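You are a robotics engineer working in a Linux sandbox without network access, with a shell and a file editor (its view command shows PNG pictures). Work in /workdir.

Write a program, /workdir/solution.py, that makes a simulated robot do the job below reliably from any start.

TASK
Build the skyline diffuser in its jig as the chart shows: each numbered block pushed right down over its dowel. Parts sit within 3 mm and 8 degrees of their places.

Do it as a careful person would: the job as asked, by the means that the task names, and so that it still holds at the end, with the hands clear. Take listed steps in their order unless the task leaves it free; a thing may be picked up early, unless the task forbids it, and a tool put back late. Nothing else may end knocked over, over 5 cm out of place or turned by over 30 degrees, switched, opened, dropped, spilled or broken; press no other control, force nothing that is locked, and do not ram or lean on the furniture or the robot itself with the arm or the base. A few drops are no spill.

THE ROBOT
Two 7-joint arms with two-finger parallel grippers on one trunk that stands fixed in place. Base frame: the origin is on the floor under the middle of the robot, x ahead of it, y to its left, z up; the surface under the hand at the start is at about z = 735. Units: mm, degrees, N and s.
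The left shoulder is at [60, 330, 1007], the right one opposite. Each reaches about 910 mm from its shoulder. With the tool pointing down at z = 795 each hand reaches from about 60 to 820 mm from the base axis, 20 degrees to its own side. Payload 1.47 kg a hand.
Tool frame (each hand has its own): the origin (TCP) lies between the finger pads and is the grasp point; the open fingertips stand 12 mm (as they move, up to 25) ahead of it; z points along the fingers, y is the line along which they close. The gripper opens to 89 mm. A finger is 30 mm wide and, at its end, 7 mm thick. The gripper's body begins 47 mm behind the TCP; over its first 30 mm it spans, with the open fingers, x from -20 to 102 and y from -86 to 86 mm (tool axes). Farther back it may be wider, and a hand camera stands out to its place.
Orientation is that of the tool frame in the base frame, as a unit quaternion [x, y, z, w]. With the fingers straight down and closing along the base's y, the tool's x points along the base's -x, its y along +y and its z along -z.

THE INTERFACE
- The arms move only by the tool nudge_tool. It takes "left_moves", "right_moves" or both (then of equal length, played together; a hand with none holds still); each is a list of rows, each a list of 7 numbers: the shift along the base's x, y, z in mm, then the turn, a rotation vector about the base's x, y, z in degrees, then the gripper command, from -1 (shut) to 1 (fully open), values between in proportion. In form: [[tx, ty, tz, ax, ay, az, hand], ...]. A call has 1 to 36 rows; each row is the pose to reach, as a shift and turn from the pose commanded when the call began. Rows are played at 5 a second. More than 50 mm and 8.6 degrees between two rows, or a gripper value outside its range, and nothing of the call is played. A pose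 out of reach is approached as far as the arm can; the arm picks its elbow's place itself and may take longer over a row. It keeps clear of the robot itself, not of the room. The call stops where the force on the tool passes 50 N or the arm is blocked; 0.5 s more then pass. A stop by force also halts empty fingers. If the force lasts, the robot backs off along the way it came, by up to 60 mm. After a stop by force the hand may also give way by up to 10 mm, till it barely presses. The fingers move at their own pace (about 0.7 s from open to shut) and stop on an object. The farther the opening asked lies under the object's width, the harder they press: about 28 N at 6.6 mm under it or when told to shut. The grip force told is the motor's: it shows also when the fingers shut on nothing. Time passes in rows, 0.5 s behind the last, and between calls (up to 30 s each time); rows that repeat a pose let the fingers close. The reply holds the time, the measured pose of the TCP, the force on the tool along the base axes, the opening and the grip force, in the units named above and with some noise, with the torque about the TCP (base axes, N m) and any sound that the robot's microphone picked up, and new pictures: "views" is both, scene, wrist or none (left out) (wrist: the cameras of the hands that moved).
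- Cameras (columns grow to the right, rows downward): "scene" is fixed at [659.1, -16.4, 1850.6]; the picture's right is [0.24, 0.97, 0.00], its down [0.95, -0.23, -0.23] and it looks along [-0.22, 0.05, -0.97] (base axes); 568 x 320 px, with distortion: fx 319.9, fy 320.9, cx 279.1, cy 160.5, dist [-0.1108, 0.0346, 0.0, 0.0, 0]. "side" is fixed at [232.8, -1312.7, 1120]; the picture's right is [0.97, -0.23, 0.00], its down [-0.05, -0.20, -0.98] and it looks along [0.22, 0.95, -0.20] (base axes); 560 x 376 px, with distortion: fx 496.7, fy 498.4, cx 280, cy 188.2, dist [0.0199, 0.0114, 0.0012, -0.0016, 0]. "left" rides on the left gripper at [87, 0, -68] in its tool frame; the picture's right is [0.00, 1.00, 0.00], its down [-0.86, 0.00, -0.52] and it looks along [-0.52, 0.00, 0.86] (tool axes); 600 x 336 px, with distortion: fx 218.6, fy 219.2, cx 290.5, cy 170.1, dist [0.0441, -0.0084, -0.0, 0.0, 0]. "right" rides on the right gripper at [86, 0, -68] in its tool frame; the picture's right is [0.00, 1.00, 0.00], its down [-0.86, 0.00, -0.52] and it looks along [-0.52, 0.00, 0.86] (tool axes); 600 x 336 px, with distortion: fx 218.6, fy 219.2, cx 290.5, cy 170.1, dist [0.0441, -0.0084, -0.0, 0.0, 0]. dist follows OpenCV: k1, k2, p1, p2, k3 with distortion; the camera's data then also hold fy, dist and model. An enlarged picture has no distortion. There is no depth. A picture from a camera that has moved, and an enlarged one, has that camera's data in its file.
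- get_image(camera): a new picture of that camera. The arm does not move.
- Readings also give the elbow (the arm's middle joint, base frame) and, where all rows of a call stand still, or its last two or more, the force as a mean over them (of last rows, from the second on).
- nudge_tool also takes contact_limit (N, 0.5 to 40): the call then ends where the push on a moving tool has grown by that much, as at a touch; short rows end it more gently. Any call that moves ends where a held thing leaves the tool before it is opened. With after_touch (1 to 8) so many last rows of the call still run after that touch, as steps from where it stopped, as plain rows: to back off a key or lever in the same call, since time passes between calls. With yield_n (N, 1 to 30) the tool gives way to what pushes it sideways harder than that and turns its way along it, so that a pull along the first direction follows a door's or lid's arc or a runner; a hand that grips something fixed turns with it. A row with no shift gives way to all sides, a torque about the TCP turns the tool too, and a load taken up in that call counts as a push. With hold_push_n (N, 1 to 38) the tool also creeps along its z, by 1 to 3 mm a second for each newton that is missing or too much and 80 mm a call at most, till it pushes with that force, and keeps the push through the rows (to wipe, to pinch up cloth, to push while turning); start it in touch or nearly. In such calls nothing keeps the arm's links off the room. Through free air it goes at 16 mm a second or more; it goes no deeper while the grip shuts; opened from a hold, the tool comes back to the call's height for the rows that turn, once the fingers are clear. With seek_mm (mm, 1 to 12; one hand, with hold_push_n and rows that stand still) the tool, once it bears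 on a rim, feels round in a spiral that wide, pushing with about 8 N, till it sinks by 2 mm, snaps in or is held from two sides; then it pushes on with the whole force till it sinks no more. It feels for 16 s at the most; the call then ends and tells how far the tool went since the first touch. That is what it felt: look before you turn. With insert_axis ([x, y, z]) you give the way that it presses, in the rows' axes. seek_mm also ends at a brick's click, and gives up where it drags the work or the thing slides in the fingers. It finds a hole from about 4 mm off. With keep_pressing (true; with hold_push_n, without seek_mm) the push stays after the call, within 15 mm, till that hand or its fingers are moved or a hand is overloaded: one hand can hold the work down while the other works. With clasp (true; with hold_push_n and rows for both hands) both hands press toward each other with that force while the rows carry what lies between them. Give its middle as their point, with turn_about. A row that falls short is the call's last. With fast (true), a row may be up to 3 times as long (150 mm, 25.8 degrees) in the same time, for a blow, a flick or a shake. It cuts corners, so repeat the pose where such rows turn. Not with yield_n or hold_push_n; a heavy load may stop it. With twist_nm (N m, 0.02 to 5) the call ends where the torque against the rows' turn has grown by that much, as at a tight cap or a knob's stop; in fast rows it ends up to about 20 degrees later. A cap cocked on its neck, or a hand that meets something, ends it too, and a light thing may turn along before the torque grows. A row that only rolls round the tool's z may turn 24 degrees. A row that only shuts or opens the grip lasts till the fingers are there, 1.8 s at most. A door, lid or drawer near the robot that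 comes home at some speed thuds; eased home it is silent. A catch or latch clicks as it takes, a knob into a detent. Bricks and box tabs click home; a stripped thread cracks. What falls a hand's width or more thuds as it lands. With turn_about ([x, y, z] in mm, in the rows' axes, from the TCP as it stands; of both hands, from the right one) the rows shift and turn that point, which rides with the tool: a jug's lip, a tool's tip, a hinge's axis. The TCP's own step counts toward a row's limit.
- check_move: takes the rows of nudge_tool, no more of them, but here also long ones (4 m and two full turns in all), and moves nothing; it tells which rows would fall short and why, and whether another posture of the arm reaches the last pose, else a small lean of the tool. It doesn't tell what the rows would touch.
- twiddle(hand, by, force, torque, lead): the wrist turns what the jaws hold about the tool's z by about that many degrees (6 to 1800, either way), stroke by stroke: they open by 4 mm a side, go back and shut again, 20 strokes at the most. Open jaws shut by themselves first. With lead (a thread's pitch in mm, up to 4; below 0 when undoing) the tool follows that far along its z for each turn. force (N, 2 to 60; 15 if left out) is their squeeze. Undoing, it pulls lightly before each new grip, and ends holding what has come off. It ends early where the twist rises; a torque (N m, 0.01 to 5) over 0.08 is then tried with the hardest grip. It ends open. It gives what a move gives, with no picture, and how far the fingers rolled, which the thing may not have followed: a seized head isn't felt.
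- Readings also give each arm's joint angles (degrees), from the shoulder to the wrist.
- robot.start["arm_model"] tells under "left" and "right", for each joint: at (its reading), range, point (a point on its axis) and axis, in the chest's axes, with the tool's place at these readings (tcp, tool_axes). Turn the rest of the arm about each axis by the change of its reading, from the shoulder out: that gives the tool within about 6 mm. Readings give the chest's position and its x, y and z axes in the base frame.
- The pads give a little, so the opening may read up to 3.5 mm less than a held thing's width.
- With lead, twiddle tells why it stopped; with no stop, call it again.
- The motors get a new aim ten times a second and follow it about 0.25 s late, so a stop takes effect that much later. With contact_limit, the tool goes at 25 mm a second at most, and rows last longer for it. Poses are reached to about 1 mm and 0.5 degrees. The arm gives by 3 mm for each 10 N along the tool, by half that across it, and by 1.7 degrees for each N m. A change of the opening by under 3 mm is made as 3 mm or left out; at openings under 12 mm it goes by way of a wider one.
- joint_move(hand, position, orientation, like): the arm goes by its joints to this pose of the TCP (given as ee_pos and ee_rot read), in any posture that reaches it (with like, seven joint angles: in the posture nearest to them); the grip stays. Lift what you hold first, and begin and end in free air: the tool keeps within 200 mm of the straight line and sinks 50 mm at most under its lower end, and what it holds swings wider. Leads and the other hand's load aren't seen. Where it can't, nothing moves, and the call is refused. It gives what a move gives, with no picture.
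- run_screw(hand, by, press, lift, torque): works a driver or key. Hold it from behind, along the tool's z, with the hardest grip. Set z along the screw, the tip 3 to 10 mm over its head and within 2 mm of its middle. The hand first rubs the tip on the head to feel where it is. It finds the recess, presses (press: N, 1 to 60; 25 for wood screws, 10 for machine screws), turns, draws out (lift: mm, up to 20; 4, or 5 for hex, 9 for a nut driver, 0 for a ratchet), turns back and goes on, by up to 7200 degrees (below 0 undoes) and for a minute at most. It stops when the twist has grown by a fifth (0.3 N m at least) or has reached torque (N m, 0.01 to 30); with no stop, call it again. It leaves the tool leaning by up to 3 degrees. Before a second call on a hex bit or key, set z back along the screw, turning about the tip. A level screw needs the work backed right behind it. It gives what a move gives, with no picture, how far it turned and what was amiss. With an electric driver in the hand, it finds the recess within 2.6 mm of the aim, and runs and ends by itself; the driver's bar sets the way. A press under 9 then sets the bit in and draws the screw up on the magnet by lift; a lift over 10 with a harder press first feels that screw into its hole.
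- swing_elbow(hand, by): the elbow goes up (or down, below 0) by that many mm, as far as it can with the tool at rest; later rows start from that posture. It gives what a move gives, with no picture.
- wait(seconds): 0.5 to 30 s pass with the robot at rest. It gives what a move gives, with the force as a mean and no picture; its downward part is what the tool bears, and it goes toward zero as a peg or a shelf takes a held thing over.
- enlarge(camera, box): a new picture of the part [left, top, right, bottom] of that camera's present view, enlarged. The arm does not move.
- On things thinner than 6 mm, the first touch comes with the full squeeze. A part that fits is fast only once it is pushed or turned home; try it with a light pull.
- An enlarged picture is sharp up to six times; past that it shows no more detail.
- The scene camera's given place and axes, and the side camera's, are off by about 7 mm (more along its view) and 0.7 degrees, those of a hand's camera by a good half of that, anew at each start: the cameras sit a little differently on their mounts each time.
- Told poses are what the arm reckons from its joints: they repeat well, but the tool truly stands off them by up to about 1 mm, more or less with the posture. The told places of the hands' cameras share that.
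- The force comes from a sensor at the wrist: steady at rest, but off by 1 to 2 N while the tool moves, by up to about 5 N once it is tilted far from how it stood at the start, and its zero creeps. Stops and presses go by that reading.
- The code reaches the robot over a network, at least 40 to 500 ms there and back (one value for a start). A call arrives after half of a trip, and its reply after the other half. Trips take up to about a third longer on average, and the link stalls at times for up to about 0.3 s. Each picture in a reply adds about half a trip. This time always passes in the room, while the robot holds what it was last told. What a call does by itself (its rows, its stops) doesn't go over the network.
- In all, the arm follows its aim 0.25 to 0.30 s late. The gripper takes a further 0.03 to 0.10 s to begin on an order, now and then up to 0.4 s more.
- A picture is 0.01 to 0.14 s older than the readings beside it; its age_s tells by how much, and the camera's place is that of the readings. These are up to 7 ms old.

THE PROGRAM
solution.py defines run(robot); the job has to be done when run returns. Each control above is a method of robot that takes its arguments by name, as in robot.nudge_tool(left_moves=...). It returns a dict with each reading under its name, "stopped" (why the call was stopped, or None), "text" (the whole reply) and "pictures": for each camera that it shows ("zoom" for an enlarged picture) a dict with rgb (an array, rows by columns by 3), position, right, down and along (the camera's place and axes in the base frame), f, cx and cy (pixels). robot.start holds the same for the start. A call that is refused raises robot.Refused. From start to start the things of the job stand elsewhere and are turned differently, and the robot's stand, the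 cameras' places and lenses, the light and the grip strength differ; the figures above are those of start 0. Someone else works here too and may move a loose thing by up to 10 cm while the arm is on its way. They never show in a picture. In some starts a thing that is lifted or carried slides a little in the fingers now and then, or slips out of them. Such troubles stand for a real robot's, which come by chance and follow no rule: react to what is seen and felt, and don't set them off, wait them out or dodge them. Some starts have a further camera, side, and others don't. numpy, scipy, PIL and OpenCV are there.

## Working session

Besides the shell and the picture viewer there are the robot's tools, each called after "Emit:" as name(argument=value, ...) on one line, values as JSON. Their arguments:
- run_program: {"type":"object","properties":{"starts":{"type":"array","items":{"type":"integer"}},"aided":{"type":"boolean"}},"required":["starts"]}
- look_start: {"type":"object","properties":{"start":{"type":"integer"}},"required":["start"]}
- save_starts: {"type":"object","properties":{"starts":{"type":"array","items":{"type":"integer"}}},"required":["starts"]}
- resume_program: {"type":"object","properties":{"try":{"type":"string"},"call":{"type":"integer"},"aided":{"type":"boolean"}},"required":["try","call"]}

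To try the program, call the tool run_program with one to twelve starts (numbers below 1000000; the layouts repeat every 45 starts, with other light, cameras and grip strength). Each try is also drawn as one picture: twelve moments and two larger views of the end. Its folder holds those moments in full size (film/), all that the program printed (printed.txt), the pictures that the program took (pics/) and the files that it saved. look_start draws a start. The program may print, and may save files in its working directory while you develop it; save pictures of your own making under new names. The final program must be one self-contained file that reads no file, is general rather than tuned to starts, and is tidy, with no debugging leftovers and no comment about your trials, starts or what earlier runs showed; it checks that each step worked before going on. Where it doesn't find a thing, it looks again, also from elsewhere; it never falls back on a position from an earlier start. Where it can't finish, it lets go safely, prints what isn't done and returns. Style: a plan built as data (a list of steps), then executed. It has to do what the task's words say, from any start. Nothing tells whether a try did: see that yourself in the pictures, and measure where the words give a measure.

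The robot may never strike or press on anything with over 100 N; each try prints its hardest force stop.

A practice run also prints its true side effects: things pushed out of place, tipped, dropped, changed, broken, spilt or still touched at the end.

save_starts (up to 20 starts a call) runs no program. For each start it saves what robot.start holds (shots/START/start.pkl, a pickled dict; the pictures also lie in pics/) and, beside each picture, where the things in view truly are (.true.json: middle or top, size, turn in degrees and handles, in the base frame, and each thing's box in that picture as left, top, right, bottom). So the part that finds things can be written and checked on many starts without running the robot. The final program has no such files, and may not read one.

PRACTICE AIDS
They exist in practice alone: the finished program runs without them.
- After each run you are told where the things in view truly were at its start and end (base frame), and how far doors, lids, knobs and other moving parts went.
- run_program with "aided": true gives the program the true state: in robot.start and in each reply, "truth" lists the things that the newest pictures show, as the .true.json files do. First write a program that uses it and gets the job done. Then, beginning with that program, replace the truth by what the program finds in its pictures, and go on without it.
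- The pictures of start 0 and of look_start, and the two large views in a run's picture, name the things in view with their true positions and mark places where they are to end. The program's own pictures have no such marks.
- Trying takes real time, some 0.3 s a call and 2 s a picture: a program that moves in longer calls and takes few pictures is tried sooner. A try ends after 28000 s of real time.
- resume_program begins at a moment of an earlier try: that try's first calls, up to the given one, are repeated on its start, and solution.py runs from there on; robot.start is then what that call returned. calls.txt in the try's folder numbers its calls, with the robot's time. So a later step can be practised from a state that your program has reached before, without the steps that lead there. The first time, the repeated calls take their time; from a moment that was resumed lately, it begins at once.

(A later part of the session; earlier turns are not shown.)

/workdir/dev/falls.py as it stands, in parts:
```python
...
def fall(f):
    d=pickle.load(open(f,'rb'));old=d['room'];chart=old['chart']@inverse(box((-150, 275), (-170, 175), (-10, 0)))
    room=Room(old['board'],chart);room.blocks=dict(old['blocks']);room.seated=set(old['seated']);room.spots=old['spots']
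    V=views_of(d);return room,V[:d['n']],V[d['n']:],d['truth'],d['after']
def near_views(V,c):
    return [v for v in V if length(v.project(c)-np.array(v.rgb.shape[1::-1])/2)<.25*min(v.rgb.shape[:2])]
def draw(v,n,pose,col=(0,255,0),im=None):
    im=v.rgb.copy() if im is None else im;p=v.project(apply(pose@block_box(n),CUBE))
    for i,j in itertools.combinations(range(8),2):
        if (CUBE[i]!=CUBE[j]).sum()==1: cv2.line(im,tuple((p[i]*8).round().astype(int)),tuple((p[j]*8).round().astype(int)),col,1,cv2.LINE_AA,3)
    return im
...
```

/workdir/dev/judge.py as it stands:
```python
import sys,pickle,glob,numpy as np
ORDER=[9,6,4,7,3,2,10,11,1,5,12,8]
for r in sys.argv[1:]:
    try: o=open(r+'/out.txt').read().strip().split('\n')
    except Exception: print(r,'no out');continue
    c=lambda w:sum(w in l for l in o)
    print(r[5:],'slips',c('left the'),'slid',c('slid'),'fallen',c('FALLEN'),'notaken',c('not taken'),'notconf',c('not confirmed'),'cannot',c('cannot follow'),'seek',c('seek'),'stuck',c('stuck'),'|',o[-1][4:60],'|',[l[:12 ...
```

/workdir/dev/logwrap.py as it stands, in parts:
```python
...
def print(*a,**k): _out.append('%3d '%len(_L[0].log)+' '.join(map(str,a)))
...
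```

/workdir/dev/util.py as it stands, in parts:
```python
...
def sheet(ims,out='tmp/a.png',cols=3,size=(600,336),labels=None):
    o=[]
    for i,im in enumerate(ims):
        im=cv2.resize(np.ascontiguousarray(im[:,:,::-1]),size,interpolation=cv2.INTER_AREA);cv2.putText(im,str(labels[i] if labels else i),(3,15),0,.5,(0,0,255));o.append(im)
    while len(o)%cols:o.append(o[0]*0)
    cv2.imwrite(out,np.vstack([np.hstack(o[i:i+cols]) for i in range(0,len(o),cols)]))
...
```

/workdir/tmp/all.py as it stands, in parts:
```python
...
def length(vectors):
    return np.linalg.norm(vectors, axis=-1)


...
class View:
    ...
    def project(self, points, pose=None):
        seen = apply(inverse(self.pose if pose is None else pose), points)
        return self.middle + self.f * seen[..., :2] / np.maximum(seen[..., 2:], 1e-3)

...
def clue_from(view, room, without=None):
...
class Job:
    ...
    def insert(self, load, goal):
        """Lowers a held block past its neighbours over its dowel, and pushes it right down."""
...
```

Emit:
run_program(starts=[144,145,146,147,148,149,150,151,152,153], aided=true)

```text
start 144: the program ran to its end; ended at 1208 s after 620 calls; force stops 0; side effects: none; picture: runs/028_start144/film.png
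truly, at the start (base frame, mm): birch diffuser block middle [483.0, 250.0, 790.0], turned -102.0 degrees; birch diffuser block middle [429.0, 33.0, 750.0], turned -93.0 degrees; walnut diffuser block middle [669.0, -29.0, 785.0], turned 46.0 degrees; cherry diffuser block middle [594.0, -324.0, 755.0], turned -58.0 degrees; oak diffuser block middle [449.0, -490.0, 780.0], turned -129.0 degrees; oak diffuser block middle [640.0, -603.0, 760.0], turned -42.0 degrees; oak diffuser block middle [659.0, 177.0, 800.0], turned -52.0 degrees; walnut diffuser block middle [646.0, 47.0, 805.0], turned 140.0 degrees; cherry diffuser block middle [747.0, -76.0, 795.0], turned -5.0 degrees; birch diffuser block middle [666.0, -318.0, 770.0], turned 94.0 degrees; walnut diffuser block middle [564.0, -426.0, 765.0], turned -145.0 degrees; cherry diffuser block middle [593.0, -504.0, 775.0], turned -123.0 degrees; diffuser board middle [605.0, -170.0, 747.0], turned -90.0 degrees; diffuser chart middle [810.0, -438.0, 868.0], turned -92.0 degrees
truly, at the end (base frame, mm): birch diffuser block middle [657.0, -107.0, 802.0], turned -179.0 degrees; birch diffuser block middle [574.0, -107.0, 762.0], turned -88.0 degrees; walnut diffuser block middle [574.0, -232.0, 797.0], turned 91.0 degrees; cherry diffuser block middle [616.0, -148.0, 767.0], turned -89.0 degrees; oak diffuser block middle [658.0, -232.0, 792.0], turned -89.0 degrees; oak diffuser block middle [616.0, -107.0, 772.0], turned 1.0 degrees; oak diffuser block middle [616.0, -231.0, 812.0], turned -179.0 degrees; walnut diffuser block middle [574.0, -191.0, 817.0], turned -179.0 degrees; cherry diffuser block middle [616.0, -190.0, 807.0], turned 1.0 degrees; birch diffuser block middle [574.0, -148.0, 782.0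], turned 91.0 degrees; walnut diffuser block middle [658.0, -190.0, 777.0], turned -89.0 degrees; cherry diffuser block middle [658.0, -148.0, 787.0], turned -89.0 degrees
truly, parts that move: brown spares box inner wall turns from 90 (shut) to 0 (open) degrees: -0 at the start, -0 to -0 on the way, -0 at the end
620 unwind right [ 27. -62. -29. 141. -28.  82.   9.]
621 cpu 65 s, calls 621, test drops 3

start 145: the program ran to its end; ended at 859 s after 536 calls; force stops 0; side effects: none; picture: runs/028_start145/film.png
truly, at the start (base frame, mm): birch diffuser block middle [563.0, 203.0, 790.0], turned -91.0 degrees; birch diffuser block middle [423.0, 91.0, 750.0], turned -87.0 degrees; walnut diffuser block middle [332.0, 6.0, 785.0], turned -121.0 degrees; cherry diffuser block middle [478.0, -365.0, 755.0], turned -177.0 degrees; oak diffuser block middle [432.0, -438.0, 780.0], turned -126.0 degrees; oak diffuser block middle [332.0, -518.0, 760.0], turned -72.0 degrees; oak diffuser block middle [642.0, 88.0, 800.0], turned -106.0 degrees; walnut diffuser block middle [515.0, 81.0, 805.0], turned -88.0 degrees; cherry diffuser block middle [502.0, 17.0, 795.0], turned -33.0 degrees; birch diffuser block middle [580.0, -312.0, 770.0], turned -89.0 degrees; walnut diffuser block middle [545.0, -434.0, 765.0], turned 82.0 degrees; cherry diffuser block middle [544.0, -516.0, 775.0], turned -150.0 degrees; binding post pack middle [440.0, -805.0, 746.0], turned -86.0 degrees; spike pack middle [540.0, -805.0, 746.0], turned -86.0 degrees; diffuser board middle [505.0, -170.0, 747.0], turned -90.0 degrees; brown spares box inner wall middle [485.0, -919.0, 736.0], turned to -0.0 degrees (shut 90.0, open 0.0)
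truly, at the end (base frame, mm): birch diffuser block middle [558.0, -107.0, 802.0], turned 91.0 degrees; birch diffuser block middle [474.0, -107.0, 762.0], turned -90.0 degrees; walnut diffuser block middle [475.0, -233.0, 797.0], turned -89.0 degrees; cherry diffuser block middle [516.0, -149.0, 767.0], turned -179.0 degrees; oak diffuser block middle [558.0, -233.0, 792.0], turned -90.0 degrees; oak diffuser block middle [516.0, -107.0, 772.0], turned 1.0 degrees; oak diffuser block middle [516.0, -233.0, 812.0], turned -90.0 degrees; walnut diffuser block middle [474.0, -191.0, 817.0], turned -89.0 degrees; cherry diffuser block middle [516.0, -190.0, 807.0], turned 0.0 degrees; birch diffuser block middle [475.0, -149.0, 782.0], turned -90.0 degrees; walnut diffuser block middle [558.0, -191.0, 777.0], turned -89.0 degrees; cherry diffuser block middle [558.0, -150.0, 787.0], turned -90.0 degrees
truly, parts that move: brown spares box inner wall turns from 90 (shut) to 0 (open) degrees: -0 at the start, -0 to -0 on the way, -0 at the end; brown spares box right front ear turns from 90 (shut) to 0 (open) degrees: -0 at the start, -0 to -0 on the way, -0 at the end
536   inspect 12 [-0.1  0.4  0.7] 0.1
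537 cpu 46 s, calls 537, test drops 3

start 146: the program ran to its end; ended at 1040 s after 610 calls; force stops 0; side effects: none; picture: runs/028_start146/film.png
truly, at the start (base frame, mm): birch diffuser block middle [697.0, 310.0, 790.0], turned -90.0 degrees; birch diffuser block middle [585.0, 146.0, 750.0], turned -117.0 degrees; walnut diffuser block middle [478.0, 67.0, 785.0], turned -112.0 degrees; cherry diffuser block middle [525.0, -122.0, 755.0], turned -111.0 degrees; oak diffuser block middle [519.0, -262.0, 780.0], turned -36.0 degrees; oak diffuser block middle [620.0, -468.0, 760.0], turned 32.0 degrees; oak diffuser block middle [789.0, 265.0, 800.0], turned -37.0 degrees; walnut diffuser block middle [702.0, 174.0, 805.0], turned 81.0 degrees; cherry diffuser block middle [782.0, 116.0, 795.0], turned 74.0 degrees; birch diffuser block middle [747.0, -187.0, 770.0], turned -170.0 degrees; walnut diffuser block middle [730.0, -285.0, 765.0], turned -126.0 degrees; cherry diffuser block middle [722.0, -398.0, 775.0], turned 26.0 degrees; diffuser board middle [655.0, -20.0, 747.0], turned -90.0 degrees
truly, at the end (base frame, mm): birch diffuser block middle [708.0, 42.0, 802.0], turned -90.0 degrees; birch diffuser block middle [625.0, 42.0, 762.0], turned -90.0 degrees; walnut diffuser block middle [624.0, -82.0, 797.0], turned -89.0 degrees; cherry diffuser block middle [666.0, 0.0, 767.0], turned -90.0 degrees; oak diffuser block middle [708.0, -83.0, 792.0], turned 0.0 degrees; oak diffuser block middle [666.0, 42.0, 772.0], turned 90.0 degrees; oak diffuser block middle [666.0, -82.0, 812.0], turned -90.0 degrees; walnut diffuser block middle [624.0, -41.0, 817.0], turned 90.0 degrees; cherry diffuser block middle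 [666.0, -41.0, 807.0], turned 90.0 degrees; birch diffuser block middle [625.0, 1.0, 782.0], turned 180.0 degrees; walnut diffuser block middle [707.0, -41.0, 777.0], turned -180.0 degrees; cherry diffuser block middle [708.0, 0.0, 787.0], turned 90.0 degrees
truly, parts that move: brown spares box inner wall turns from 90 (shut) to 0 (open) degrees: -0 at the start, -0 to -0 on the way, -0 at the end; brown spares box wall top turns from 90 (shut) to 0 (open) degrees: -0 at the start, -0 to -0 on the way, -0 at the end
610   inspect 12 [1.  0.5 0.4] -0.3
611 cpu 42 s, calls 611, test drops 3

start 147: the program ran to its end; ended at 910 s after 575 calls; force stops 0; side effects: none; picture: runs/028_start147/film.png
truly, at the start (base frame, mm): birch diffuser block middle [373.0, 262.0, 790.0], turned -106.0 degrees; birch diffuser block middle [550.0, 221.0, 750.0], turned -61.0 degrees; walnut diffuser block middle [394.0, 129.0, 785.0], turned -93.0 degrees; cherry diffuser block middle [557.0, -168.0, 755.0], turned -32.0 degrees; oak diffuser block middle [407.0, -221.0, 780.0], turned -6.0 degrees; oak diffuser block middle [419.0, -407.0, 760.0], turned 141.0 degrees; oak diffuser block middle [650.0, 326.0, 800.0], turned -65.0 degrees; walnut diffuser block middle [660.0, 143.0, 805.0], turned -109.0 degrees; cherry diffuser block middle [571.0, 123.0, 795.0], turned 158.0 degrees; birch diffuser block middle [701.0, -183.0, 770.0], turned -119.0 degrees; walnut diffuser block middle [524.0, -320.0, 765.0], turned -38.0 degrees; cherry diffuser block middle [658.0, -274.0, 775.0], turned 82.0 degrees; diffuser board middle [555.0, -20.0, 747.0], turned -90.0 degrees
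truly, at the end (base frame, mm): birch diffuser block middle [607.0, 43.0, 802.0], turned -89.0 degrees; birch diffuser block middle [524.0, 43.0, 762.0], turned -90.0 degrees; walnut diffuser block middle [525.0, -82.0, 797.0], turned -90.0 degrees; cherry diffuser block middle [566.0, 2.0, 767.0], turned 1.0 degrees; oak diffuser block middle [608.0, -82.0, 792.0], turned 1.0 degrees; oak diffuser block middle [566.0, 43.0, 772.0], turned -179.0 degrees; oak diffuser block middle [566.0, -82.0, 812.0], turned -90.0 degrees; walnut diffuser block middle [524.0, -41.0, 817.0], turned -90.0 degrees; cherry diffuser block middle [565.0, -40.0, 807.0], turned -180.0 degrees; birch diffuser block middle [524.0, 2.0, 782.0], turned -179.0 degrees; walnut diffuser block middle [607.0, -40.0, 777.0], turned 0.0 degrees; cherry diffuser block middle [608.0, 1.0, 787.0], turned 91.0 degrees; binding post pack middle [490.0, -655.0, 746.0], turned -86.0 degrees
truly, parts that move: brown spares box inner wall turns from 90 (shut) to 0 (open) degrees: -0 at the start, -0 to -0 on the way, -0 at the end; brown spares box wall top turns from 90 (shut) to 0 (open) degrees: -0 at the start, -0 to -0 on the way, -0 at the end
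575   inspect 12 [-0.6  0.1  0.9] -0.3
576 cpu 44 s, calls 576, test drops 3

start 148: the program ran to its end; ended at 896 s after 597 calls; force stops 0; side effects: none; picture: runs/028_start148/film.png
truly, at the start (base frame, mm): birch diffuser block middle [509.0, 338.0, 790.0], turned 168.0 degrees; birch diffuser block middle [471.0, 215.0, 750.0], turned -68.0 degrees; walnut diffuser block middle [419.0, 132.0, 785.0], turned 117.0 degrees; cherry diffuser block middle [383.0, -181.0, 755.0], turned 179.0 degrees; oak diffuser block middle [554.0, -234.0, 780.0], turned -120.0 degrees; oak diffuser block middle [575.0, -372.0, 760.0], turned 76.0 degrees; oak diffuser block middle [611.0, 379.0, 800.0], turned -78.0 degrees; walnut diffuser block middle [682.0, 238.0, 805.0], turned 117.0 degrees; cherry diffuser block middle [558.0, 207.0, 795.0], turned 112.0 degrees; birch diffuser block middle [641.0, -167.0, 770.0], turned 154.0 degrees; walnut diffuser block middle [636.0, -261.0, 765.0], turned -12.0 degrees; cherry diffuser block middle [651.0, -376.0, 775.0], turned -59.0 degrees; diffuser board middle [555.0, -20.0, 747.0], turned -90.0 degrees; diffuser chart middle [809.0, -269.0, 868.0], turned -86.0 degrees
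truly, at the end (base frame, mm): birch diffuser block middle [607.0, 43.0, 802.0], turned 91.0 degrees; birch diffuser block middle [524.0, 42.0, 762.0], turned -89.0 degrees; walnut diffuser block middle [525.0, -83.0, 797.0], turned 90.0 degrees; cherry diffuser block middle [565.0, 1.0, 767.0], turned 91.0 degrees; oak diffuser block middle [608.0, -82.0, 792.0], turned -89.0 degrees; oak diffuser block middle [565.0, 42.0, 772.0], turned -179.0 degrees; oak diffuser block middle [566.0, -82.0, 812.0], turned -90.0 degrees; walnut diffuser block middle [524.0, -41.0, 817.0], turned -180.0 degrees; cherry diffuser block middle [566.0, -41.0, 807.0], turned 90.0 degrees; birch diffuser block middle [523.0, 1.0, 782.0], turned -179.0 degrees; walnut diffuser block middle [607.0, -41.0, 777.0], turned 92.0 degrees; cherry diffuser block middle [607.0, 1.0, 787.0], turned 1.0 degrees; binding post pack middle [490.0, -655.0, 746.0], turned -86.0 degrees
truly, parts that move: brown spares box inner wall turns from 90 (shut) to 0 (open) degrees: -0 at the start, -0 to -0 on the way, -0 at the end
597   inspect 12 [-1.3 -0.7  0.6] -0.2
598 cpu 48 s, calls 598, test drops 3

start 149: the program ran to its end; ended at 2093 s after 1300 calls; force stops 0; side effects: none; picture: runs/028_start149/film.png
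truly, at the start (base frame, mm): birch diffuser block middle [650.0, 315.0, 790.0], turned 172.0 degrees; birch diffuser block middle [546.0, 180.0, 750.0], turned 164.0 degrees; walnut diffuser block middle [599.0, 84.0, 785.0], turned -15.0 degrees; cherry diffuser block middle [614.0, -245.0, 755.0], turned -64.0 degrees; oak diffuser block middle [475.0, -310.0, 780.0], turned -64.0 degrees; oak diffuser block middle [568.0, -469.0, 760.0], turned 142.0 degrees; oak diffuser block middle [735.0, 289.0, 800.0], turned 82.0 degrees; walnut diffuser block middle [784.0, 158.0, 805.0], turned -54.0 degrees; cherry diffuser block middle [783.0, -33.0, 795.0], turned 60.0 degrees; birch diffuser block middle [703.0, -248.0, 770.0], turned 156.0 degrees; walnut diffuser block middle [707.0, -357.0, 765.0], turned -77.0 degrees; cherry diffuser block middle [599.0, -393.0, 775.0], turned -166.0 degrees; diffuser board middle [655.0, -70.0, 747.0], turned -90.0 degrees
truly, at the end (base frame, mm): birch diffuser block middle [650.0, 315.0, 790.0], turned 172.0 degrees; birch diffuser block middle [657.0, -112.0, 773.0], turned -96.0 degrees; walnut diffuser block middle [599.0, 84.0, 785.0], turned -15.0 degrees; cherry diffuser block middle [471.0, -160.0, 755.0], turned -90.0 degrees; oak diffuser block middle [475.0, -310.0, 780.0], turned -64.0 degrees; oak diffuser block middle [568.0, -469.0, 760.0], turned 142.0 degrees; oak diffuser block middle [735.0, 289.0, 800.0], turned 82.0 degrees; walnut diffuser block middle [784.0, 158.0, 805.0], turned -54.0 degrees; cherry diffuser block middle [783.0, -33.0, 795.0], turned 60.0 degrees; birch diffuser block middle [565.0, -276.0, 770.0], turned 180.0 degrees; walnut diffuser block middle [707.0, -357.0, 765.0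], turned -77.0 degrees; cherry diffuser block middle [599.0, -393.0, 775.0], turned -166.0 degrees; diffuser board middle [655.0, -70.0, 747.0], turned -90.0 degrees; diffuser chart middle [908.0, -313.0, 868.0], turned -83.0 degrees
truly, parts that move: brown spares box inner wall turns from 90 (shut) to 0 (open) degrees: -0 at the start, -0 to -0 on the way, -0 at the end
Traceback (most recent call last):
  File "solution.py", line 1874, in run
    try: _run(L)
         ~~~~^^^
  File "sol
1301 cpu 127 s, calls 1301, test drops 3

start 150: the program ran to its end; ended at 1306 s after 760 calls; force stops 0; side effects: none; picture: runs/028_start150/film.png
truly, at the start (base frame, mm): birch diffuser block middle [437.0, 205.0, 790.0], turned 49.0 degrees; birch diffuser block middle [601.0, 239.0, 750.0], turned -58.0 degrees; walnut diffuser block middle [541.0, 133.0, 785.0], turned -110.0 degrees; cherry diffuser block middle [589.0, -166.0, 755.0], turned 0.0 degrees; oak diffuser block middle [484.0, -273.0, 780.0], turned -117.0 degrees; oak diffuser block middle [547.0, -381.0, 760.0], turned 82.0 degrees; oak diffuser block middle [699.0, 318.0, 800.0], turned 71.0 degrees; walnut diffuser block middle [671.0, 200.0, 805.0], turned 13.0 degrees; cherry diffuser block middle [711.0, 134.0, 795.0], turned -85.0 degrees; birch diffuser block middle [675.0, -160.0, 770.0], turned -85.0 degrees; walnut diffuser block middle [619.0, -326.0, 765.0], turned 82.0 degrees; cherry diffuser block middle [557.0, -293.0, 775.0], turned -101.0 degrees; diffuser board middle [605.0, -20.0, 747.0], turned -90.0 degrees
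truly, at the end (base frame, mm): birch diffuser block middle [658.0, 43.0, 802.0], turned -89.0 degrees; birch diffuser block middle [574.0, 42.0, 762.0], turned -89.0 degrees; walnut diffuser block middle [574.0, -82.0, 797.0], turned -88.0 degrees; cherry diffuser block middle [616.0, 1.0, 767.0], turned 91.0 degrees; oak diffuser block middle [658.0, -82.0, 792.0], turned 1.0 degrees; oak diffuser block middle [616.0, 43.0, 772.0], turned 91.0 degrees; oak diffuser block middle [616.0, -82.0, 812.0], turned 1.0 degrees; walnut diffuser block middle [574.0, -41.0, 817.0], turned 0.0 degrees; cherry diffuser block middle [616.0, -41.0, 807.0], turned -179.0 degrees; birch diffuser block middle [575.0, 1.0, 782.0], turned -90.0 degrees; walnut diffuser block middle [658.0, -40.0, 777.0], turned 91.0 degrees; cherry diffuser block middle [658.0, 1.0, 787.0], turned -89.0 degrees
truly, parts that move: brown spares box inner wall turns from 90 (shut) to 0 (open) degrees: -0 at the start, -0 to -0 on the way, -0 at the end; brown spares box right front ear turns from 90 (shut) to 0 (open) degrees: -0 at the start, -0 to -0 on the way, -0 at the end
760   inspect 12 [-0.3 -0.5  0.5] -0.1
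761 cpu 62 s, calls 761, test drops 3

start 151: the program ran to its end; ended at 725 s after 380 calls; force stops 0; side effects: none; picture: runs/028_start151/film.png
truly, at the start (base frame, mm): birch diffuser block middle [498.0, 187.0, 790.0], turned 172.0 degrees; birch diffuser block middle [628.0, 57.0, 750.0], turned -99.0 degrees; walnut diffuser block middle [524.0, 76.0, 785.0], turned -79.0 degrees; cherry diffuser block middle [492.0, -179.0, 755.0], turned -19.0 degrees; oak diffuser block middle [625.0, -356.0, 780.0], turned 108.0 degrees; oak diffuser block middle [671.0, -576.0, 760.0], turned 40.0 degrees; oak diffuser block middle [694.0, 193.0, 800.0], turned -116.0 degrees; walnut diffuser block middle [699.0, 105.0, 805.0], turned -62.0 degrees; cherry diffuser block middle [798.0, 65.0, 795.0], turned 112.0 degrees; birch diffuser block middle [720.0, -283.0, 770.0], turned -86.0 degrees; walnut diffuser block middle [735.0, -355.0, 765.0], turned 21.0 degrees; cherry diffuser block middle [708.0, -443.0, 775.0], turned -96.0 degrees; diffuser board middle [655.0, -120.0, 747.0], turned -90.0 degrees
truly, at the end (base frame, mm): birch diffuser block middle [707.0, -57.0, 802.0], turned -179.0 degrees; birch diffuser block middle [624.0, -57.0, 762.0], turned -89.0 degrees; walnut diffuser block middle [625.0, -182.0, 797.0], turned -90.0 degrees; cherry diffuser block middle [666.0, -98.0, 767.0], turned 1.0 degrees; oak diffuser block middle [708.0, -182.0, 792.0], turned -179.0 degrees; oak diffuser block middle [666.0, -57.0, 772.0], turned 91.0 degrees; oak diffuser block middle [666.0, -182.0, 812.0], turned -90.0 degrees; walnut diffuser block middle [624.0, -140.0, 817.0], turned -89.0 degrees; cherry diffuser block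 middle [666.0, -140.0, 807.0], turned 90.0 degrees; birch diffuser block middle [624.0, -99.0, 782.0], turned -89.0 degrees; walnut diffuser block middle [708.0, -140.0, 777.0], turned 91.0 degrees; cherry diffuser block middle [708.0, -98.0, 787.0], turned 1.0 degrees
truly, parts that move: brown spares box inner wall turns from 90 (shut) to 0 (open) degrees: -0 at the start, -0 to -0 on the way, -0 at the end; brown spares box wall top turns from 90 (shut) to 0 (open) degrees: -0 at the start, -0 to -0 on the way, -0 at the end
380   inspect 12 [-1.1  0.7  0.3] 0.1
381 cpu 34 s, calls 381, test drops 3

start 152: the program ran to its end; ended at 724 s after 500 calls; force stops 0; side effects: df block8 on the floor; picture: runs/028_start152/film.png
truly, at the start (base frame, mm): birch diffuser block middle [570.0, 267.0, 790.0], turned 118.0 degrees; birch diffuser block middle [557.0, 153.0, 750.0], turned -107.0 degrees; walnut diffuser block middle [525.0, 44.0, 785.0], turned 44.0 degrees; cherry diffuser block middle [540.0, -210.0, 755.0], turned 59.0 degrees; oak diffuser block middle [572.0, -397.0, 780.0], turned -119.0 degrees; oak diffuser block middle [650.0, -483.0, 760.0], turned -16.0 degrees; oak diffuser block middle [638.0, 363.0, 800.0], turned 14.0 degrees; walnut diffuser block middle [693.0, 203.0, 805.0], turned -148.0 degrees; cherry diffuser block middle [780.0, 166.0, 795.0], turned 53.0 degrees; birch diffuser block middle [762.0, -224.0, 770.0], turned -116.0 degrees; walnut diffuser block middle [626.0, -320.0, 765.0], turned -93.0 degrees; cherry diffuser block middle [758.0, -449.0, 775.0], turned -45.0 degrees; diffuser board middle [655.0, -70.0, 747.0], turned -90.0 degrees
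truly, at the end (base frame, mm): birch diffuser block middle [570.0, 267.0, 790.0], turned 118.0 degrees; birch diffuser block middle [625.0, -7.0, 762.0], turned -89.0 degrees; walnut diffuser block middle [235.0, -153.0, 20.0], turned 155.0 degrees; cherry diffuser block middle [666.0, -48.0, 767.0], turned 91.0 degrees; oak diffuser block middle [708.0, -132.0, 792.0], turned -90.0 degrees; oak diffuser block middle [666.0, -7.0, 772.0], turned 1.0 degrees; oak diffuser block middle [638.0, 363.0, 800.0], turned 14.0 degrees; walnut diffuser block middle [693.0, 203.0, 805.0], turned -148.0 degrees; cherry diffuser block middle [780.0, 166.0, 795.0], turned 53.0 degrees; birch diffuser block middle [624.0, -49.0, 782.0], turned -89.0 degrees; walnut diffuser block middle [707.0, -90.0, 777.0], turned -179.0 degrees; cherry diffuser block middle [708.0, -49.0, 787.0], turned -179.0 degrees
truly, parts that move: brown spares box inner wall turns from 90 (shut) to 0 (open) degrees: -0 at the start, -0 to -0 on the way, -0 at the end; brown spares box wall top turns from 90 (shut) to 0 (open) degrees: -0 at the start, -0 to -0 on the way, -0 at the end
501 Not done: seat block 8, seat block 9, seat block 10, seat block 11, seat block 12, check all blocks, take the hands 
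501 cpu 54 s, calls 501, test drops 1

start 153: the program ran to its end; ended at 1094 s after 676 calls; force stops 0; side effects: none; picture: runs/028_start153/film.png
truly, at the start (base frame, mm): birch diffuser block middle [540.0, 272.0, 790.0], turned 107.0 degrees; birch diffuser block middle [502.0, 140.0, 750.0], turned -92.0 degrees; walnut diffuser block middle [446.0, 44.0, 785.0], turned -18.0 degrees; cherry diffuser block middle [445.0, -194.0, 755.0], turned 74.0 degrees; oak diffuser block middle [436.0, -347.0, 780.0], turned 16.0 degrees; oak diffuser block middle [432.0, -534.0, 760.0], turned 111.0 degrees; oak diffuser block middle [731.0, 125.0, 800.0], turned 125.0 degrees; walnut diffuser block middle [632.0, 142.0, 805.0], turned -95.0 degrees; cherry diffuser block middle [619.0, 43.0, 795.0], turned -28.0 degrees; birch diffuser block middle [583.0, -290.0, 770.0], turned -73.0 degrees; walnut diffuser block middle [658.0, -283.0, 765.0], turned 78.0 degrees; cherry diffuser block middle [706.0, -372.0, 775.0], turned -176.0 degrees; leaflet middle [891.0, 120.0, 868.0], turned 90.0 degrees; diffuser board middle [605.0, -120.0, 747.0], turned -90.0 degrees
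truly, at the end (base frame, mm): birch diffuser block middle [658.0, -57.0, 802.0], turned 90.0 degrees; birch diffuser block middle [575.0, -57.0, 762.0], turned -90.0 degrees; walnut diffuser block middle [574.0, -182.0, 797.0], turned 0.0 degrees; cherry diffuser block middle [616.0, -98.0, 767.0], turned 91.0 degrees; oak diffuser block middle [658.0, -182.0, 792.0], turned 91.0 degrees; oak diffuser block middle [616.0, -57.0, 772.0], turned -179.0 degrees; oak diffuser block middle [616.0, -182.0, 812.0], turned 90.0 degrees; walnut diffuser block middle [574.0, -140.0, 817.0], turned 0.0 degrees; cherry diffuser block middle [616.0, -140.0, 807.0], turned 0.0 degrees; birch diffuser block middle [574.0, -98.0, 782.0], turned -90.0 degrees; walnut diffuser block middle [658.0, -140.0, 777.0], turned 0.0 degrees; cherry diffuser block middle [658.0, -99.0, 787.0], turned -90.0 degrees
truly, parts that move: brown spares box inner wall turns from 90 (shut) to 0 (open) degrees: -0 at the start, -0 to -0 on the way, -0 at the end; brown spares box right front ear turns from 90 (shut) to 0 (open) degrees: -0 at the start, -0 to -0 on the way, -0 at the end
676 unwind right [-29. -50.   2. 142.   9.  75. -29.]
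677 cpu 60 s, calls 677, test drops 3
```

```bash
cd /workdir && python3 dev/judge.py runs/028_* | cut -c1-260; cut -c1-190 runs/028_start149/out.txt | head -150
```

```text
028_start144 slips 2 slid 8 fallen 3 notaken 0 notconf 0 cannot 0 seek 1 stuck 7 | cpu 65 s, calls 621, test drops 3 | []
028_start145 slips 0 slid 1 fallen 2 notaken 0 notconf 3 cannot 0 seek 0 stuck 0 | cpu 46 s, calls 537, test drops 3 | []
028_start146 slips 0 slid 0 fallen 4 notaken 0 notconf 1 cannot 0 seek 0 stuck 0 | cpu 42 s, calls 611, test drops 3 | []
028_start147 slips 0 slid 0 fallen 3 notaken 0 notconf 1 cannot 0 seek 0 stuck 0 | cpu 44 s, calls 576, test drops 3 | []
028_start148 slips 0 slid 1 fallen 4 notaken 0 notconf 0 cannot 0 seek 0 stuck 0 | cpu 48 s, calls 598, test drops 3 | []
028_start149 slips 0 slid 0 fallen 18 notaken 15 notconf 0 cannot 0 seek 0 stuck 0 |  cpu 127 s, calls 1301, test drops 3 | []
028_start150 slips 1 slid 1 fallen 5 notaken 1 notconf 2 cannot 2 seek 0 stuck 0 | cpu 62 s, calls 761, test drops 3 | []
028_start151 slips 1 slid 2 fallen 0 notaken 0 notconf 0 cannot 0 seek 0 stuck 0 | cpu 34 s, calls 381, test drops 3 | []
028_start152 slips 2 slid 1 fallen 5 notaken 0 notconf 0 cannot 0 seek 0 stuck 0 | cpu 54 s, calls 501, test drops 1 | ['410 Could not seat block 8: no way was found to bring block 8 to its dowel', '454 Could not seat block 8: no way was found to bring block 8
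028_start153 slips 1 slid 3 fallen 4 notaken 0 notconf 1 cannot 0 seek 0 stuck 0 | cpu 60 s, calls 677, test drops 3 | []
 23 left board [666.3 -70.4 747.3] [0.  0.  0.8] mount [-0.2 -0.5  3.6] [ 0.22  0.6  -0.21]
 24 unwind left [-26. -50.   0. 142.   7.  74. -27.]
 55 right board [664.4 -68.1 748.4] [0.   0.   1.21] mount [-3.3 -5.4  8.7] [-0.19  0.72 -0.84]
 71 move 1 left cost 28 lean 15>15 from [548. 176. 750.] [0. 0. 1.] to [621.  -6. 763.] [0. 0. 1.]
 82 Block 1: TEST DROP at [578.8, 101.4, 893.3]
 84 unwind left [-40. -51.   9. 142.  15.  76. -36.]
 98 move 1 left cost 28 lean 15>15 from [552. 143. 750.] [0. 0. 1.] to [621.  -6. 763.] [0. 0. 1.]
109 Block 1: TEST DROP at [622.6, -5.1, 894.5]
111 unwind left [-30. -50.   3. 142.   9.  74. -29.]
145 FALLEN [1]
164   fit 1 [ 657.  -111.8  773.7] [-0.04  0.33 -0.94] up [-0.06  0.32 -0.94] shares 0.61 0.08 0.04
164   truth 1 [658.0, -113.0, 774.0] yaw -73.0 tilt 93 ERR [-1.   1.2 -0.3] lean 161
164 move 1 right cost 50 lean 41>30 from [ 657. -112.  774.] [-0.   0.3 -0.9] to [ 516. -119.  756.] [-1.  0.  0.]
168   as known 0.70 0.05
172   not taken 1 True 58.4
174   as known 0.68 0.02
207 FALLEN [1]
208 unwind left [-27. -50.   1. 142.   7.  74. -27.]
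227   fit 1 [ 657.8 -112.3  773.8] [-0.03  0.34 -0.94] up [-0.06  0.34 -0.94] shares 0.60 0.08 0.03
227   truth 1 [659.0, -114.0, 774.0] yaw -72.0 tilt 90 ERR [-1.2  1.7 -0.2] lean 160
227 move 1 right cost 152 lean 40>30 from [ 658. -112.  774.] [-0.   0.3 -0.9] to [ 516. -119.  756.] [-1.  0.  0.]
231   as known 0.68 0.04
235   not taken 1 True 58.4
237   as known 0.68 0.06
270 FALLEN [1]
289   fit 1 [ 659.4 -112.7  774.5] [-0.02  0.32 -0.95] up [-0.32 -0.02 -0.95] shares 0.61 0.09 0.02
289   truth 1 [660.0, -113.0, 774.0] yaw -78.0 tilt 91 ERR [-0.6  0.3  0.5] lean 161
289 move 1 right cost 160 lean 41>30 from [ 659. -113.  774.] [-0.   0.3 -0.9] to [ 516. -119.  756.] [-1.  0.  0.]
293   as known 0.67 0.09
297   not taken 1 True 58.0
299   as known 0.68 0.09
332 FALLEN [1]
333 unwind left [-28. -50.   1. 142.   8.  74. -28.]
352   fit 1 [ 659.  -112.4  775.3] [ 0.    0.32 -0.95] up [-0.05  0.31 -0.95] shares 0.60 0.08 0.01
352   truth 1 [661.0, -113.0, 773.0] yaw -84.0 tilt 91 ERR [-2.   0.6  2.3] lean 161
352 move 1 left cost 56 lean 42>30 from [ 659. -112.  775.] [ 0.   0.3 -0.9] to [469. -81. 756.] [-1.  0.  0.]
357   as known 0.66 0.04
361   not taken 1 True 58.4
363   as known 0.67 0.09
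371 unwind right [-24. -50.  -1. 142.   6.  74. -25.]
398 FALLEN [1]
417   fit 1 [ 659.3 -112.8  774.8] [ 0.05  0.34 -0.94] up [-0.33 -0.06 -0.94] shares 0.61 0.09 0.02
417   truth 1 [660.0, -113.0, 773.0] yaw -86.0 tilt 92 ERR [-0.7  0.2  1.8] lean 160
417 move 1 right cost 163 lean 41>30 from [ 659. -113.  775.] [ 0.   0.3 -0.9] to [ 516. -119.  756.] [-1.  0.  0.]
421   as known 0.66 0.07
425   not taken 1 True 58.0
427   as known 0.68 0.03
437 unwind right [ 21. -59. -27. 141. -24.  80.   5.]
464 FALLEN [1]
483   fit 1 [ 660.2 -112.3  774.4] [ 0.04  0.34 -0.94] up [-0.34 -0.05 -0.94] shares 0.60 0.09 0.01
483   truth 1 [662.0, -112.0, 773.0] yaw -88.0 tilt 90 ERR [-1.8 -0.3  1.4] lean 160
483 move 1 left cost 159 lean 40>30 from [ 660. -112.  774.] [ 0.   0.3 -0.9] to [469. -81. 756.] [-1.  0.  0.]
484 unwind right [-30. -50.   3. 142.  10.  75. -30.]
489   as known 0.69 0.03
493   not taken 1 True 58.4
495   as known 0.67 0.04
510 unwind left [-29. -50.   2. 142.   9.  75. -29.]
530 FALLEN [1]
549   fit 1 [ 659.8 -112.6  774.8] [ 0.03  0.34 -0.94] up [-0.34 -0.05 -0.94] shares 0.60 0.09 0.02
549   truth 1 [661.0, -113.0, 773.0] yaw -87.0 tilt 90 ERR [-1.2  0.4  1.8] lean 160
549 move 1 right cost 24 lean 11>60 from [ 660. -113.  775.] [ 0.   0.3 -0.9] to [ 470. -120.  756.] [-0.7  0.7  0. ]
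553   as known 0.70 0.06
557   not taken 1 True 58.4
559   as known 0.70 0.08
566 unwind right [-48. -52.  14. 141.  20.  78. -40.]
593 FALLEN [1]
612   fit 1 [ 659.1 -112.4  774.7] [ 0.04  0.35 -0.93] up [ 0.06 -0.35 -0.93] shares 0.60 0.09 0.02
612   truth 1 [661.0, -113.0, 773.0] yaw -87.0 tilt 90 ERR [-1.9  0.6  1.7] lean 159
612 move 1 right cost 33 lean 25>45 from [ 659. -112.  775.] [ 0.   0.4 -0.9] to [ 470. -120.  756.] [-0.7  0.7  0. ]
616   as known 0.69 0.10
620   not taken 1 True 58.4
622   as known 0.69 0.11
629 unwind right [-41. -51.  10. 142.  16.  76. -36.]
637 unwind left [-28. -50.   1. 142.   8.  74. -28.]
657 FALLEN [1]
676   fit 1 [ 659.1 -112.3  774.6] [ 0.05  0.35 -0.94] up [ 0.06 -0.35 -0.94] shares 0.60 0.09 0.01
676   truth 1 [661.0, -113.0, 773.0] yaw -87.0 tilt 90 ERR [-1.9  0.7  1.6] lean 159
676 move 1 right cost 123 lean 10>60 from [ 659. -112.  775.] [ 0.   0.3 -0.9] to [ 470. -120.  756.] [-0.7  0.7  0. ]
680   as known 0.70 0.06
684   not taken 1 True 58.4
686   as known 0.71 0.08
693 unwind right [-46. -52.  13. 141.  20.  78. -40.]
721 FALLEN [1]
740   fit 1 [ 658.9 -112.1  775. ] [ 0.06  0.26 -0.96] up [ 0.26  0.06 -0.96] shares 0.60 0.09 0.01
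740   truth 1 [661.0, -112.0, 773.0] yaw -96.0 tilt 93 ERR [-2.1 -0.1  2. ] lean 165
740 move 1 right cost 136 lean 30>45 from [ 659. -112.  775.] [ 0.1  0.3 -1. ] to [ 470. -120.  756.] [-0.7  0.7  0. ]
744   as known 0.67 0.12
748   not taken 1 True 58.4
750   as known 0.65 0.12
757 unwind right [-39. -51.   9. 142.  16.  76. -35.]
765 unwind left [-27. -50.   1. 142.   8.  75. -28.]
785 FALLEN [1]
804   fit 1 [ 659.  -112.5  774.6] [ 0.04  0.37 -0.93] up [-0.05  0.36 -0.93] shares 0.60 0.08 0.01
804   truth 1 [661.0, -112.0, 773.0] yaw -90.0 tilt 90 ERR [-2.  -0.5  1.6] lean 158
804 move 1 left cost 40 lean 24>45 from [ 659. -112.  775.] [ 0.   0.4 -0.9] to [ 470. -120.  756.] [ 0. -1.  0.]
805 unwind right [-30. -50.   3. 142.  10.  75. -29.]
810   as known 0.71 0.05
814   not taken 1 True 58.4
816   as known 0.72 0.10
850 FALLEN [1]
869   fit 1 [ 657.5 -112.8  774.5] [ 0.07  0.34 -0.94] up [-0.34 -0.06 -0.94] shares 0.60 0.09 -0.00
869   truth 1 [659.0, -112.0, 773.0] yaw -94.0 tilt 92 ERR [-1.5 -0.8  1.5] lean 160
869 move 1 left cost 138 lean 26>45 from [ 658. -113.  775.] [ 0.1  0.3 -0.9] to [468. -42. 756.] [-0.7 -0.7  0. ]
870 unwind right [-31. -50.   3. 142.  10.  75. -30.]
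875   as known 0.71 0.07
879   not taken 1 True 58.0
881   as known 0.71 0.05
896 unwind left [-28. -50.   2. 142.   8.  75. -28.]
916 FALLEN [1]
935   fit 1 [ 657.9 -112.3  774. ] [ 0.05  0.35 -0.94] up [ 0.35  0.04 -0.94] shares 0.60 0.09 0.00
935   truth 1 [660.0, -112.0, 773.0] yaw -90.0 tilt 90 ERR [-2.1 -0.3  1. ] lean 159
935 move 2 right cost 2 lean 0>0 from [ 612. -246.  755.] [0. 0. 1.] to [ 471. -160.  756.] [0. 0. 1.]
953 move 5 right cost 3 lean 15>15 from [ 704. -243.  770.] [0. 0. 1.] to [ 610. -235.  771.] [0. 0. 1.]
964 Block 5: TEST DROP at [606.7, -234.9, 828.4]
972 unwind right [-31. -50.   4. 142.  10.  75. -30.]
999 FALLEN [1]
1018   fit 1 [ 657.8 -112.3  773.9] [ 0.04  0.34 -0.94] up [ 0.03 -0.34 -0.94] shares 0.60 0.08 -0.00
1018   truth 1 [660.0, -112.0, 773.0] yaw -90.0 tilt 90 ERR [-2.2 -0.3  0.9] lean 160
1018 move 5 right cost 2 lean 0>0 from [ 639. -244.  770.] [0. 0. 1.] to [ 610. -235.  771.] [0. 0. 1.]
1036 move 1 right cost 44 lean 50>60 from [ 658. -112.  774.] [ 0.   0.3 -0.9] to [467.  -3. 756.] [-0.7  0.7  0. ]
1040   as known 0.48 0.11
1044   not taken 1 True 58.4
1046   as known 0.51 0.12
1053 unwind right [-24. -50.  -1. 142.   6.  74. -26.]
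1061 unwind left [-24. -50.  -1. 142.   6.  74. -26.]
1081 FALLEN [1]
1100   fit 1 [ 656.6 -112.4  773.9] [ 0.05  0.32 -0.95] up [ 0.04 -0.32 -0.95] shares 0.61 0.08 -0.00
1100   truth 1 [658.0, -113.0, 773.0] yaw -90.0 tilt 90 ERR [-1.4  0.6  0.9] lean 161
1100 move 5 right cost 1 lean 0>0 from [ 611. -235.  770.] [0. 0. 1.] to [ 565. -275.  771.] [0. 0. 1.]
1118 move 1 right cost 144 lean 49>60 from [ 657. -112.  774.] [ 0.   0.3 -0.9] to [467.  -3. 756.] [-0.7  0.7  0. ]
1122   as known 0.48 0.11
1126   not taken 1 True 58.4
1128   as known 0.49 0.11
1135 unwind right [-26. -50.   0. 142.   7.  74. -27.]
1162 FALLEN [1]
1181   fit 1 [ 656.1 -111.3  774. ] [ 0.04  0.31 -0.95] up [-0.04  0.31 -0.95] shares 0.59 0.09 0.01
1181   truth 1 [658.0, -112.0, 773.0] yaw -90.0 tilt 90 ERR [-1.9  0.7  1. ] lean 162
1181 move 1 left cost 152 lean 42>30 from [ 656. -111.  774.] [ 0.   0.3 -0.9] to [467.  -3. 756.] [-1.  0.  0.]
1182 unwind right [-30. -50.   3. 142.  10.  75. -29.]
1187   as known 0.69 0.04
1191   not taken 1 True 58.4
1193   as known 0.68 0.08
1227 FALLEN [1]
1228 unwind left [-27. -50.   1. 142.   8.  74. -28.]
1247   fit 1 [ 655.3 -111.9  773.7] [ 0.08  0.31 -0.95] up [-0.32 -0.05 -0.95] shares 0.60 0.09 0.02
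1247   truth 1 [657.0, -112.0, 773.0] yaw -92.0 tilt 90 ERR [-1.7  0.1  0.7] lean 161
1247   MEANS (2, ['pull'], False)
1247 DRAG pull 1 right cost 34 lean 5>5 from [ 655. -112.  774.] [ 0.1  0.3 -0.9] to [467.  -3. 758.] [ 0.1  0.3 -0.9]
1252   dragged to [ 187.7 -108.7   16. ]
1260 unwind right [-53. -53.  16. 141.  24.  80. -44.]
```

```bash
cd /workdir && cut -c1-190 runs/028_start152/out.txt | tail -50
```

```text
133   again from 6.9
138   4 is off by [ 0.7  0.2 -0.3] 0.7
138 move 5 right cost 7 lean 30>30 from [ 762. -220.  770.] [0. 0. 1.] to [624. -48. 782.] [0. 0. 1.]
155   5 is off by [ 0.6  1.2 -0.3] 0.9
155 move 6 right cost 16 lean 30>30 from [ 760. -446.  775.] [0. 0. 1.] to [708. -47. 787.] [0. 0. 1.]
165 Block 6: stopped in row 5 (right hand): the held thing left the tool; the commanded pose is now the measured one
173 unwind right [-47. -52.  13. 141.  20.  78. -40.]
200 FALLEN [6]
201 unwind left [-26. -50.   0. 142.   7.  75. -27.]
217   fit 6 [ 780.9 -382.4  753.4] [0.24 0.97 0.  ] up [1.   0.02 0.  ] shares 0.83 0.01 -0.04
217   truth 6 [779.0, -383.0, 755.0] yaw -15.0 tilt 90 ERR [1.9 0.6 0. ] lean 90
217   MEANS (2, ['pull', 'wipe'], False)
217 DRAG wipe 6 right cost 63 lean 20>20 from [ 781. -382.  755.] [0.2 1.  0. ] to [ 717. -356.  755.] [0.2 1.  0. ]
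224   dragged to [ 0.1 -0.1 -0. ]
259 FALLEN [6]
278   fit 6 [ 710.7 -355.   754.3] [ 0.22  0.98 -0.  ] up [-1.   -0.01 -0.  ] shares 0.91 0.01 -0.04
278   truth 6 [709.0, -356.0, 755.0] yaw -13.0 tilt 90 ERR [1.7 1.  0. ] lean 90
278 move 6 right cost 26 lean 30>60 from [ 711. -355.  755.] [0.2 1.  0. ] to [ 531. -232.  775.] [0. 0. 1.]
282   as known 0.80 0.00
288   slid [ 0.8 -0.2  0.7] 0.1
292 move 6 right cost 13 lean 15>15 from [ 531. -232.  775.] [0. 0. 1.] to [708. -47. 787.] [0. 0. 1.]
294 unwind right [ 53. -76. -35. 138. -43.  98.  27.]
308   again from 6.2
312   6 is off by [ 0.2 -0.3 -0.3] 0.6
312 move 7 right cost 9 lean 15>15 from [ 571. -397.  780.] [0. 0. 1.] to [ 710. -131.  792.] [0. 0. 1.]
322 Block 7: stopped in row 12 (right hand): the held thing left the tool; the commanded pose is now the measured one
337 move 7 right cost 9 lean 15>15 from [ 641. -265.  780.] [0. 0. 1.] to [ 710. -131.  792.] [0. 0. 1.]
354   7 is off by [-0.8 -0.9 -0.3] 0.8
354 move 8 right cost 2 lean 0>0 from [527.  45. 785.] [0. 0. 1.] to [ 626. -132.  797.] [0. 0. 1.]
365 Block 8: TEST DROP at [541.1, 20.0, 920.5]
373 unwind right [ 34. -65. -31. 140. -33.  86.  14.]
381 unwind left [-32. -50.   4. 142.  11.  75. -31.]
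401 FALLEN [8]
410   fit 8 [947.  266.6 782. ] [ 0.97 -0.2   0.09] up [-0.18  0.98  0.09] shares 0.50 0.01 0.16
410   truth 8 [235.0, -153.0, 20.0] yaw 155.0 tilt 90 ERR [712.  419.6 762. ] lean 85
410 Could not seat block 8: no way was found to bring block 8 to its dowel
411 unwind left [-31. -50.   3. 142.  10.  75. -30.]
445 FALLEN [8]
454   fit 8 [952.7 264.9 783.8] [ 0.97 -0.24 -0.07] up [ 1.    0.02 -0.07] shares 0.33 0.03 0.05
454   truth 8 [235.0, -153.0, 20.0] yaw 155.0 tilt 90 ERR [717.7 417.9 763.8] lean 90
454 Could not seat block 8: no way was found to bring block 8 to its dowel
455 unwind left [-38. -50.   8. 142.  15.  76. -35.]
463 unwind right [-23. -50.  -1. 142.   5.  74. -25.]
490 FALLEN [8]
499   fit 8 [944.2 263.4 786.3] [ 0.91 -0.3   0.3 ] up [-0.93 -0.2   0.3 ] shares 0.52 0.02 0.15
499   truth 8 [235.0, -153.0, 20.0] yaw 155.0 tilt 90 ERR [709.2 416.4 766.3] lean 73
499 Could not seat block 8: no way was found to bring block 8 to its dowel
500 unwind left [-43. -51.  11. 142.  18.  77. -38.]
501 Not done: seat block 8, seat block 9, seat block 10, seat block 11, seat block 12, check all blocks, take the hands away
501 cpu 54 s, calls 501, test drops 1
```

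```bash
cd /workdir && cat dev/falls.py | head -40; cat dev/util.py | head -40; ls runs/028_start149/*.pkl | head
```

```text
"""dataset of saved falls"""
import sys;sys.path.insert(0,'dev')
from offline import *
def views_of(d):
    out=[]
    for v in d['views']:
        w=View.__new__(View);w.__dict__=dict(v);w.rgb=cv2.imdecode(v['rgb'],1);out.append(w)
    return out
def fall(f):
    d=pickle.load(open(f,'rb'));old=d['room'];chart=old['chart']@inverse(box((-150, 275), (-170, 175), (-10, 0)))
    room=Room(old['board'],chart);room.blocks=dict(old['blocks']);room.seated=set(old['seated']);room.spots=old['spots']
    V=views_of(d);return room,V[:d['n']],V[d['n']:],d['truth'],d['after']
def near_views(V,c):
    return [v for v in V if length(v.project(c)-np.array(v.rgb.shape[1::-1])/2)<.25*min(v.rgb.shape[:2])]
def draw(v,n,pose,col=(0,255,0),im=None):
    im=v.rgb.copy() if im is None else im;p=v.project(apply(pose@block_box(n),CUBE))
    for i,j in itertools.combinations(range(8),2):
        if (CUBE[i]!=CUBE[j]).sum()==1: cv2.line(im,tuple((p[i]*8).round().astype(int)),tuple((p[j]*8).round().astype(int)),col,1,cv2.LINE_AA,3)
    return im
if __name__=='__main__':
    out=[];seen=[]
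    for f in sorted(glob.glob('runs/*/fallen*.pkl')):
        room,far,close,T,after=fall(f)
        for n in room.missing:
            if n not in T: continue
            c=np.array(T[n]['centre']);key=(f.split('/')[1],n,c)
            if c[2]<700 or any(k[:2]==key[:2] and length(k[2]-c)<4 for k in seen) or len(near_views(close,c))<2: continue
            seen.append(key);out.append((f,n))
    json.dump(out,open('tmp/falls.json','w'));print(len(out))
import sys,glob,pickle,json,os,numpy as np,cv2
def load(run):
    """log entries with pictures filled in"""
    L=pickle.load(open(run+'/log.pkl','rb'))
    files=[f for f in sorted(glob.glob(run+'/pics/*.png')) if not os.path.basename(f).startswith('000_')]
    files.sort(key=lambda f:int(os.path.basename(f).split('_')[0]))
    i=0
    for name,kw,r in L[1:]:
        if isinstance(r,dict):
            for k,p in r['pictures'].items():
                p['file']=files[i];i+=1
    assert i==len(files),(i,len(files))
    return L
def pic(p):
    return dict(p,rgb=cv2.imread(p['file'])[:,:,::-1].copy()) if p.get('rgb') is None else p
def sheet(ims,out='tmp/a.png',cols=3,size=(600,336),labels=None):
    o=[]
    for i,im in enumerate(ims):
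        im=cv2.resize(np.ascontiguousarray(im[:,:,::-1]),size,interpolation=cv2.INTER_AREA);cv2.putText(im,str(labels[i] if labels else i),(3,15),0,.5,(0,0,255));o.append(im)
    while len(o)%cols:o.append(o[0]*0)
    cv2.imwrite(out,np.vstack([np.hstack(o[i:i+cols]) for i in range(0,len(o),cols)]))
def src(*names):
    g={'__name__':'sol'}
    exec(compile(''.join(open(f).read() for f in sorted(glob.glob('/workdir/src/*.py'))),'/workdir/tmp/all.py','exec'),g)
    open('/workdir/tmp/all.py','w').write(''.join(open(f).read() for f in sorted(glob.glob('/workdir/src/*.py'))))
    del g["__name__"]
    return g
if __name__=='__main__':
    L=load(sys.argv[1]);P=[(i,p) for i,(n,k,r) in enumerate(L) if i and isinstance(r,dict) for p in r['pictures'].values()]
    a=int(sys.argv[2]) if len(sys.argv)>2 else 0;b=int(sys.argv[3]) if len(sys.argv)>3 else 999
    P=[x for x in P if a<=x[0]<=b]
    sheet([pic(p)['rgb'] for i,p in P],cols=4,size=(450,252),labels=[i for i,p in P])
runs/028_start149/fallen1018.pkl
runs/028_start149/fallen1100.pkl
runs/028_start149/fallen1181.pkl
runs/028_start149/fallen1247.pkl
runs/028_start149/fallen1301.pkl
runs/028_start149/fallen164.pkl
runs/028_start149/fallen227.pkl
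runs/028_start149/fallen289.pkl
runs/028_start149/fallen352.pkl
runs/028_start149/fallen417.pkl
```

```bash
cd /workdir && export OMP_NUM_THREADS=1 && cat > tmp/v.py <<'E'
import sys;sys.path.insert(0,'dev')
from falls import *
f,n=sys.argv[1],int(sys.argv[2])
room,far,close,T,after=fall(f);c=after[n][:3,3];print(T[n])
V=near_views(close,c);ims=[]
for v in V:
    cl=clue_from(v,room);m=np.dstack([np.uint8(cl.wood*127+128)]*3)
    p=v.project(c);r=int(55*v.f/length(c-v.eye));x,y=p.astype(int)
    for im in (v.rgb,draw(v,n,after[n],im=m.copy())):
        ims.append(cv2.copyMakeBorder(im,r,r,r,r,0)[y:y+2*r,x:x+2*r])
sheet(ims,cols=6,size=(260,260))
E
python3 tmp/v.py runs/028_start149/fallen164.pkl 1
```

```text
{'name': 'birch diffuser block', 'centre': [658.0, -113.0, 774.0], 'size': [40.0, 40.0, 30.0], 'yaw': -73.0, 'tilt': 93, 'foot_top_z': [747.0, 801.0]}
```

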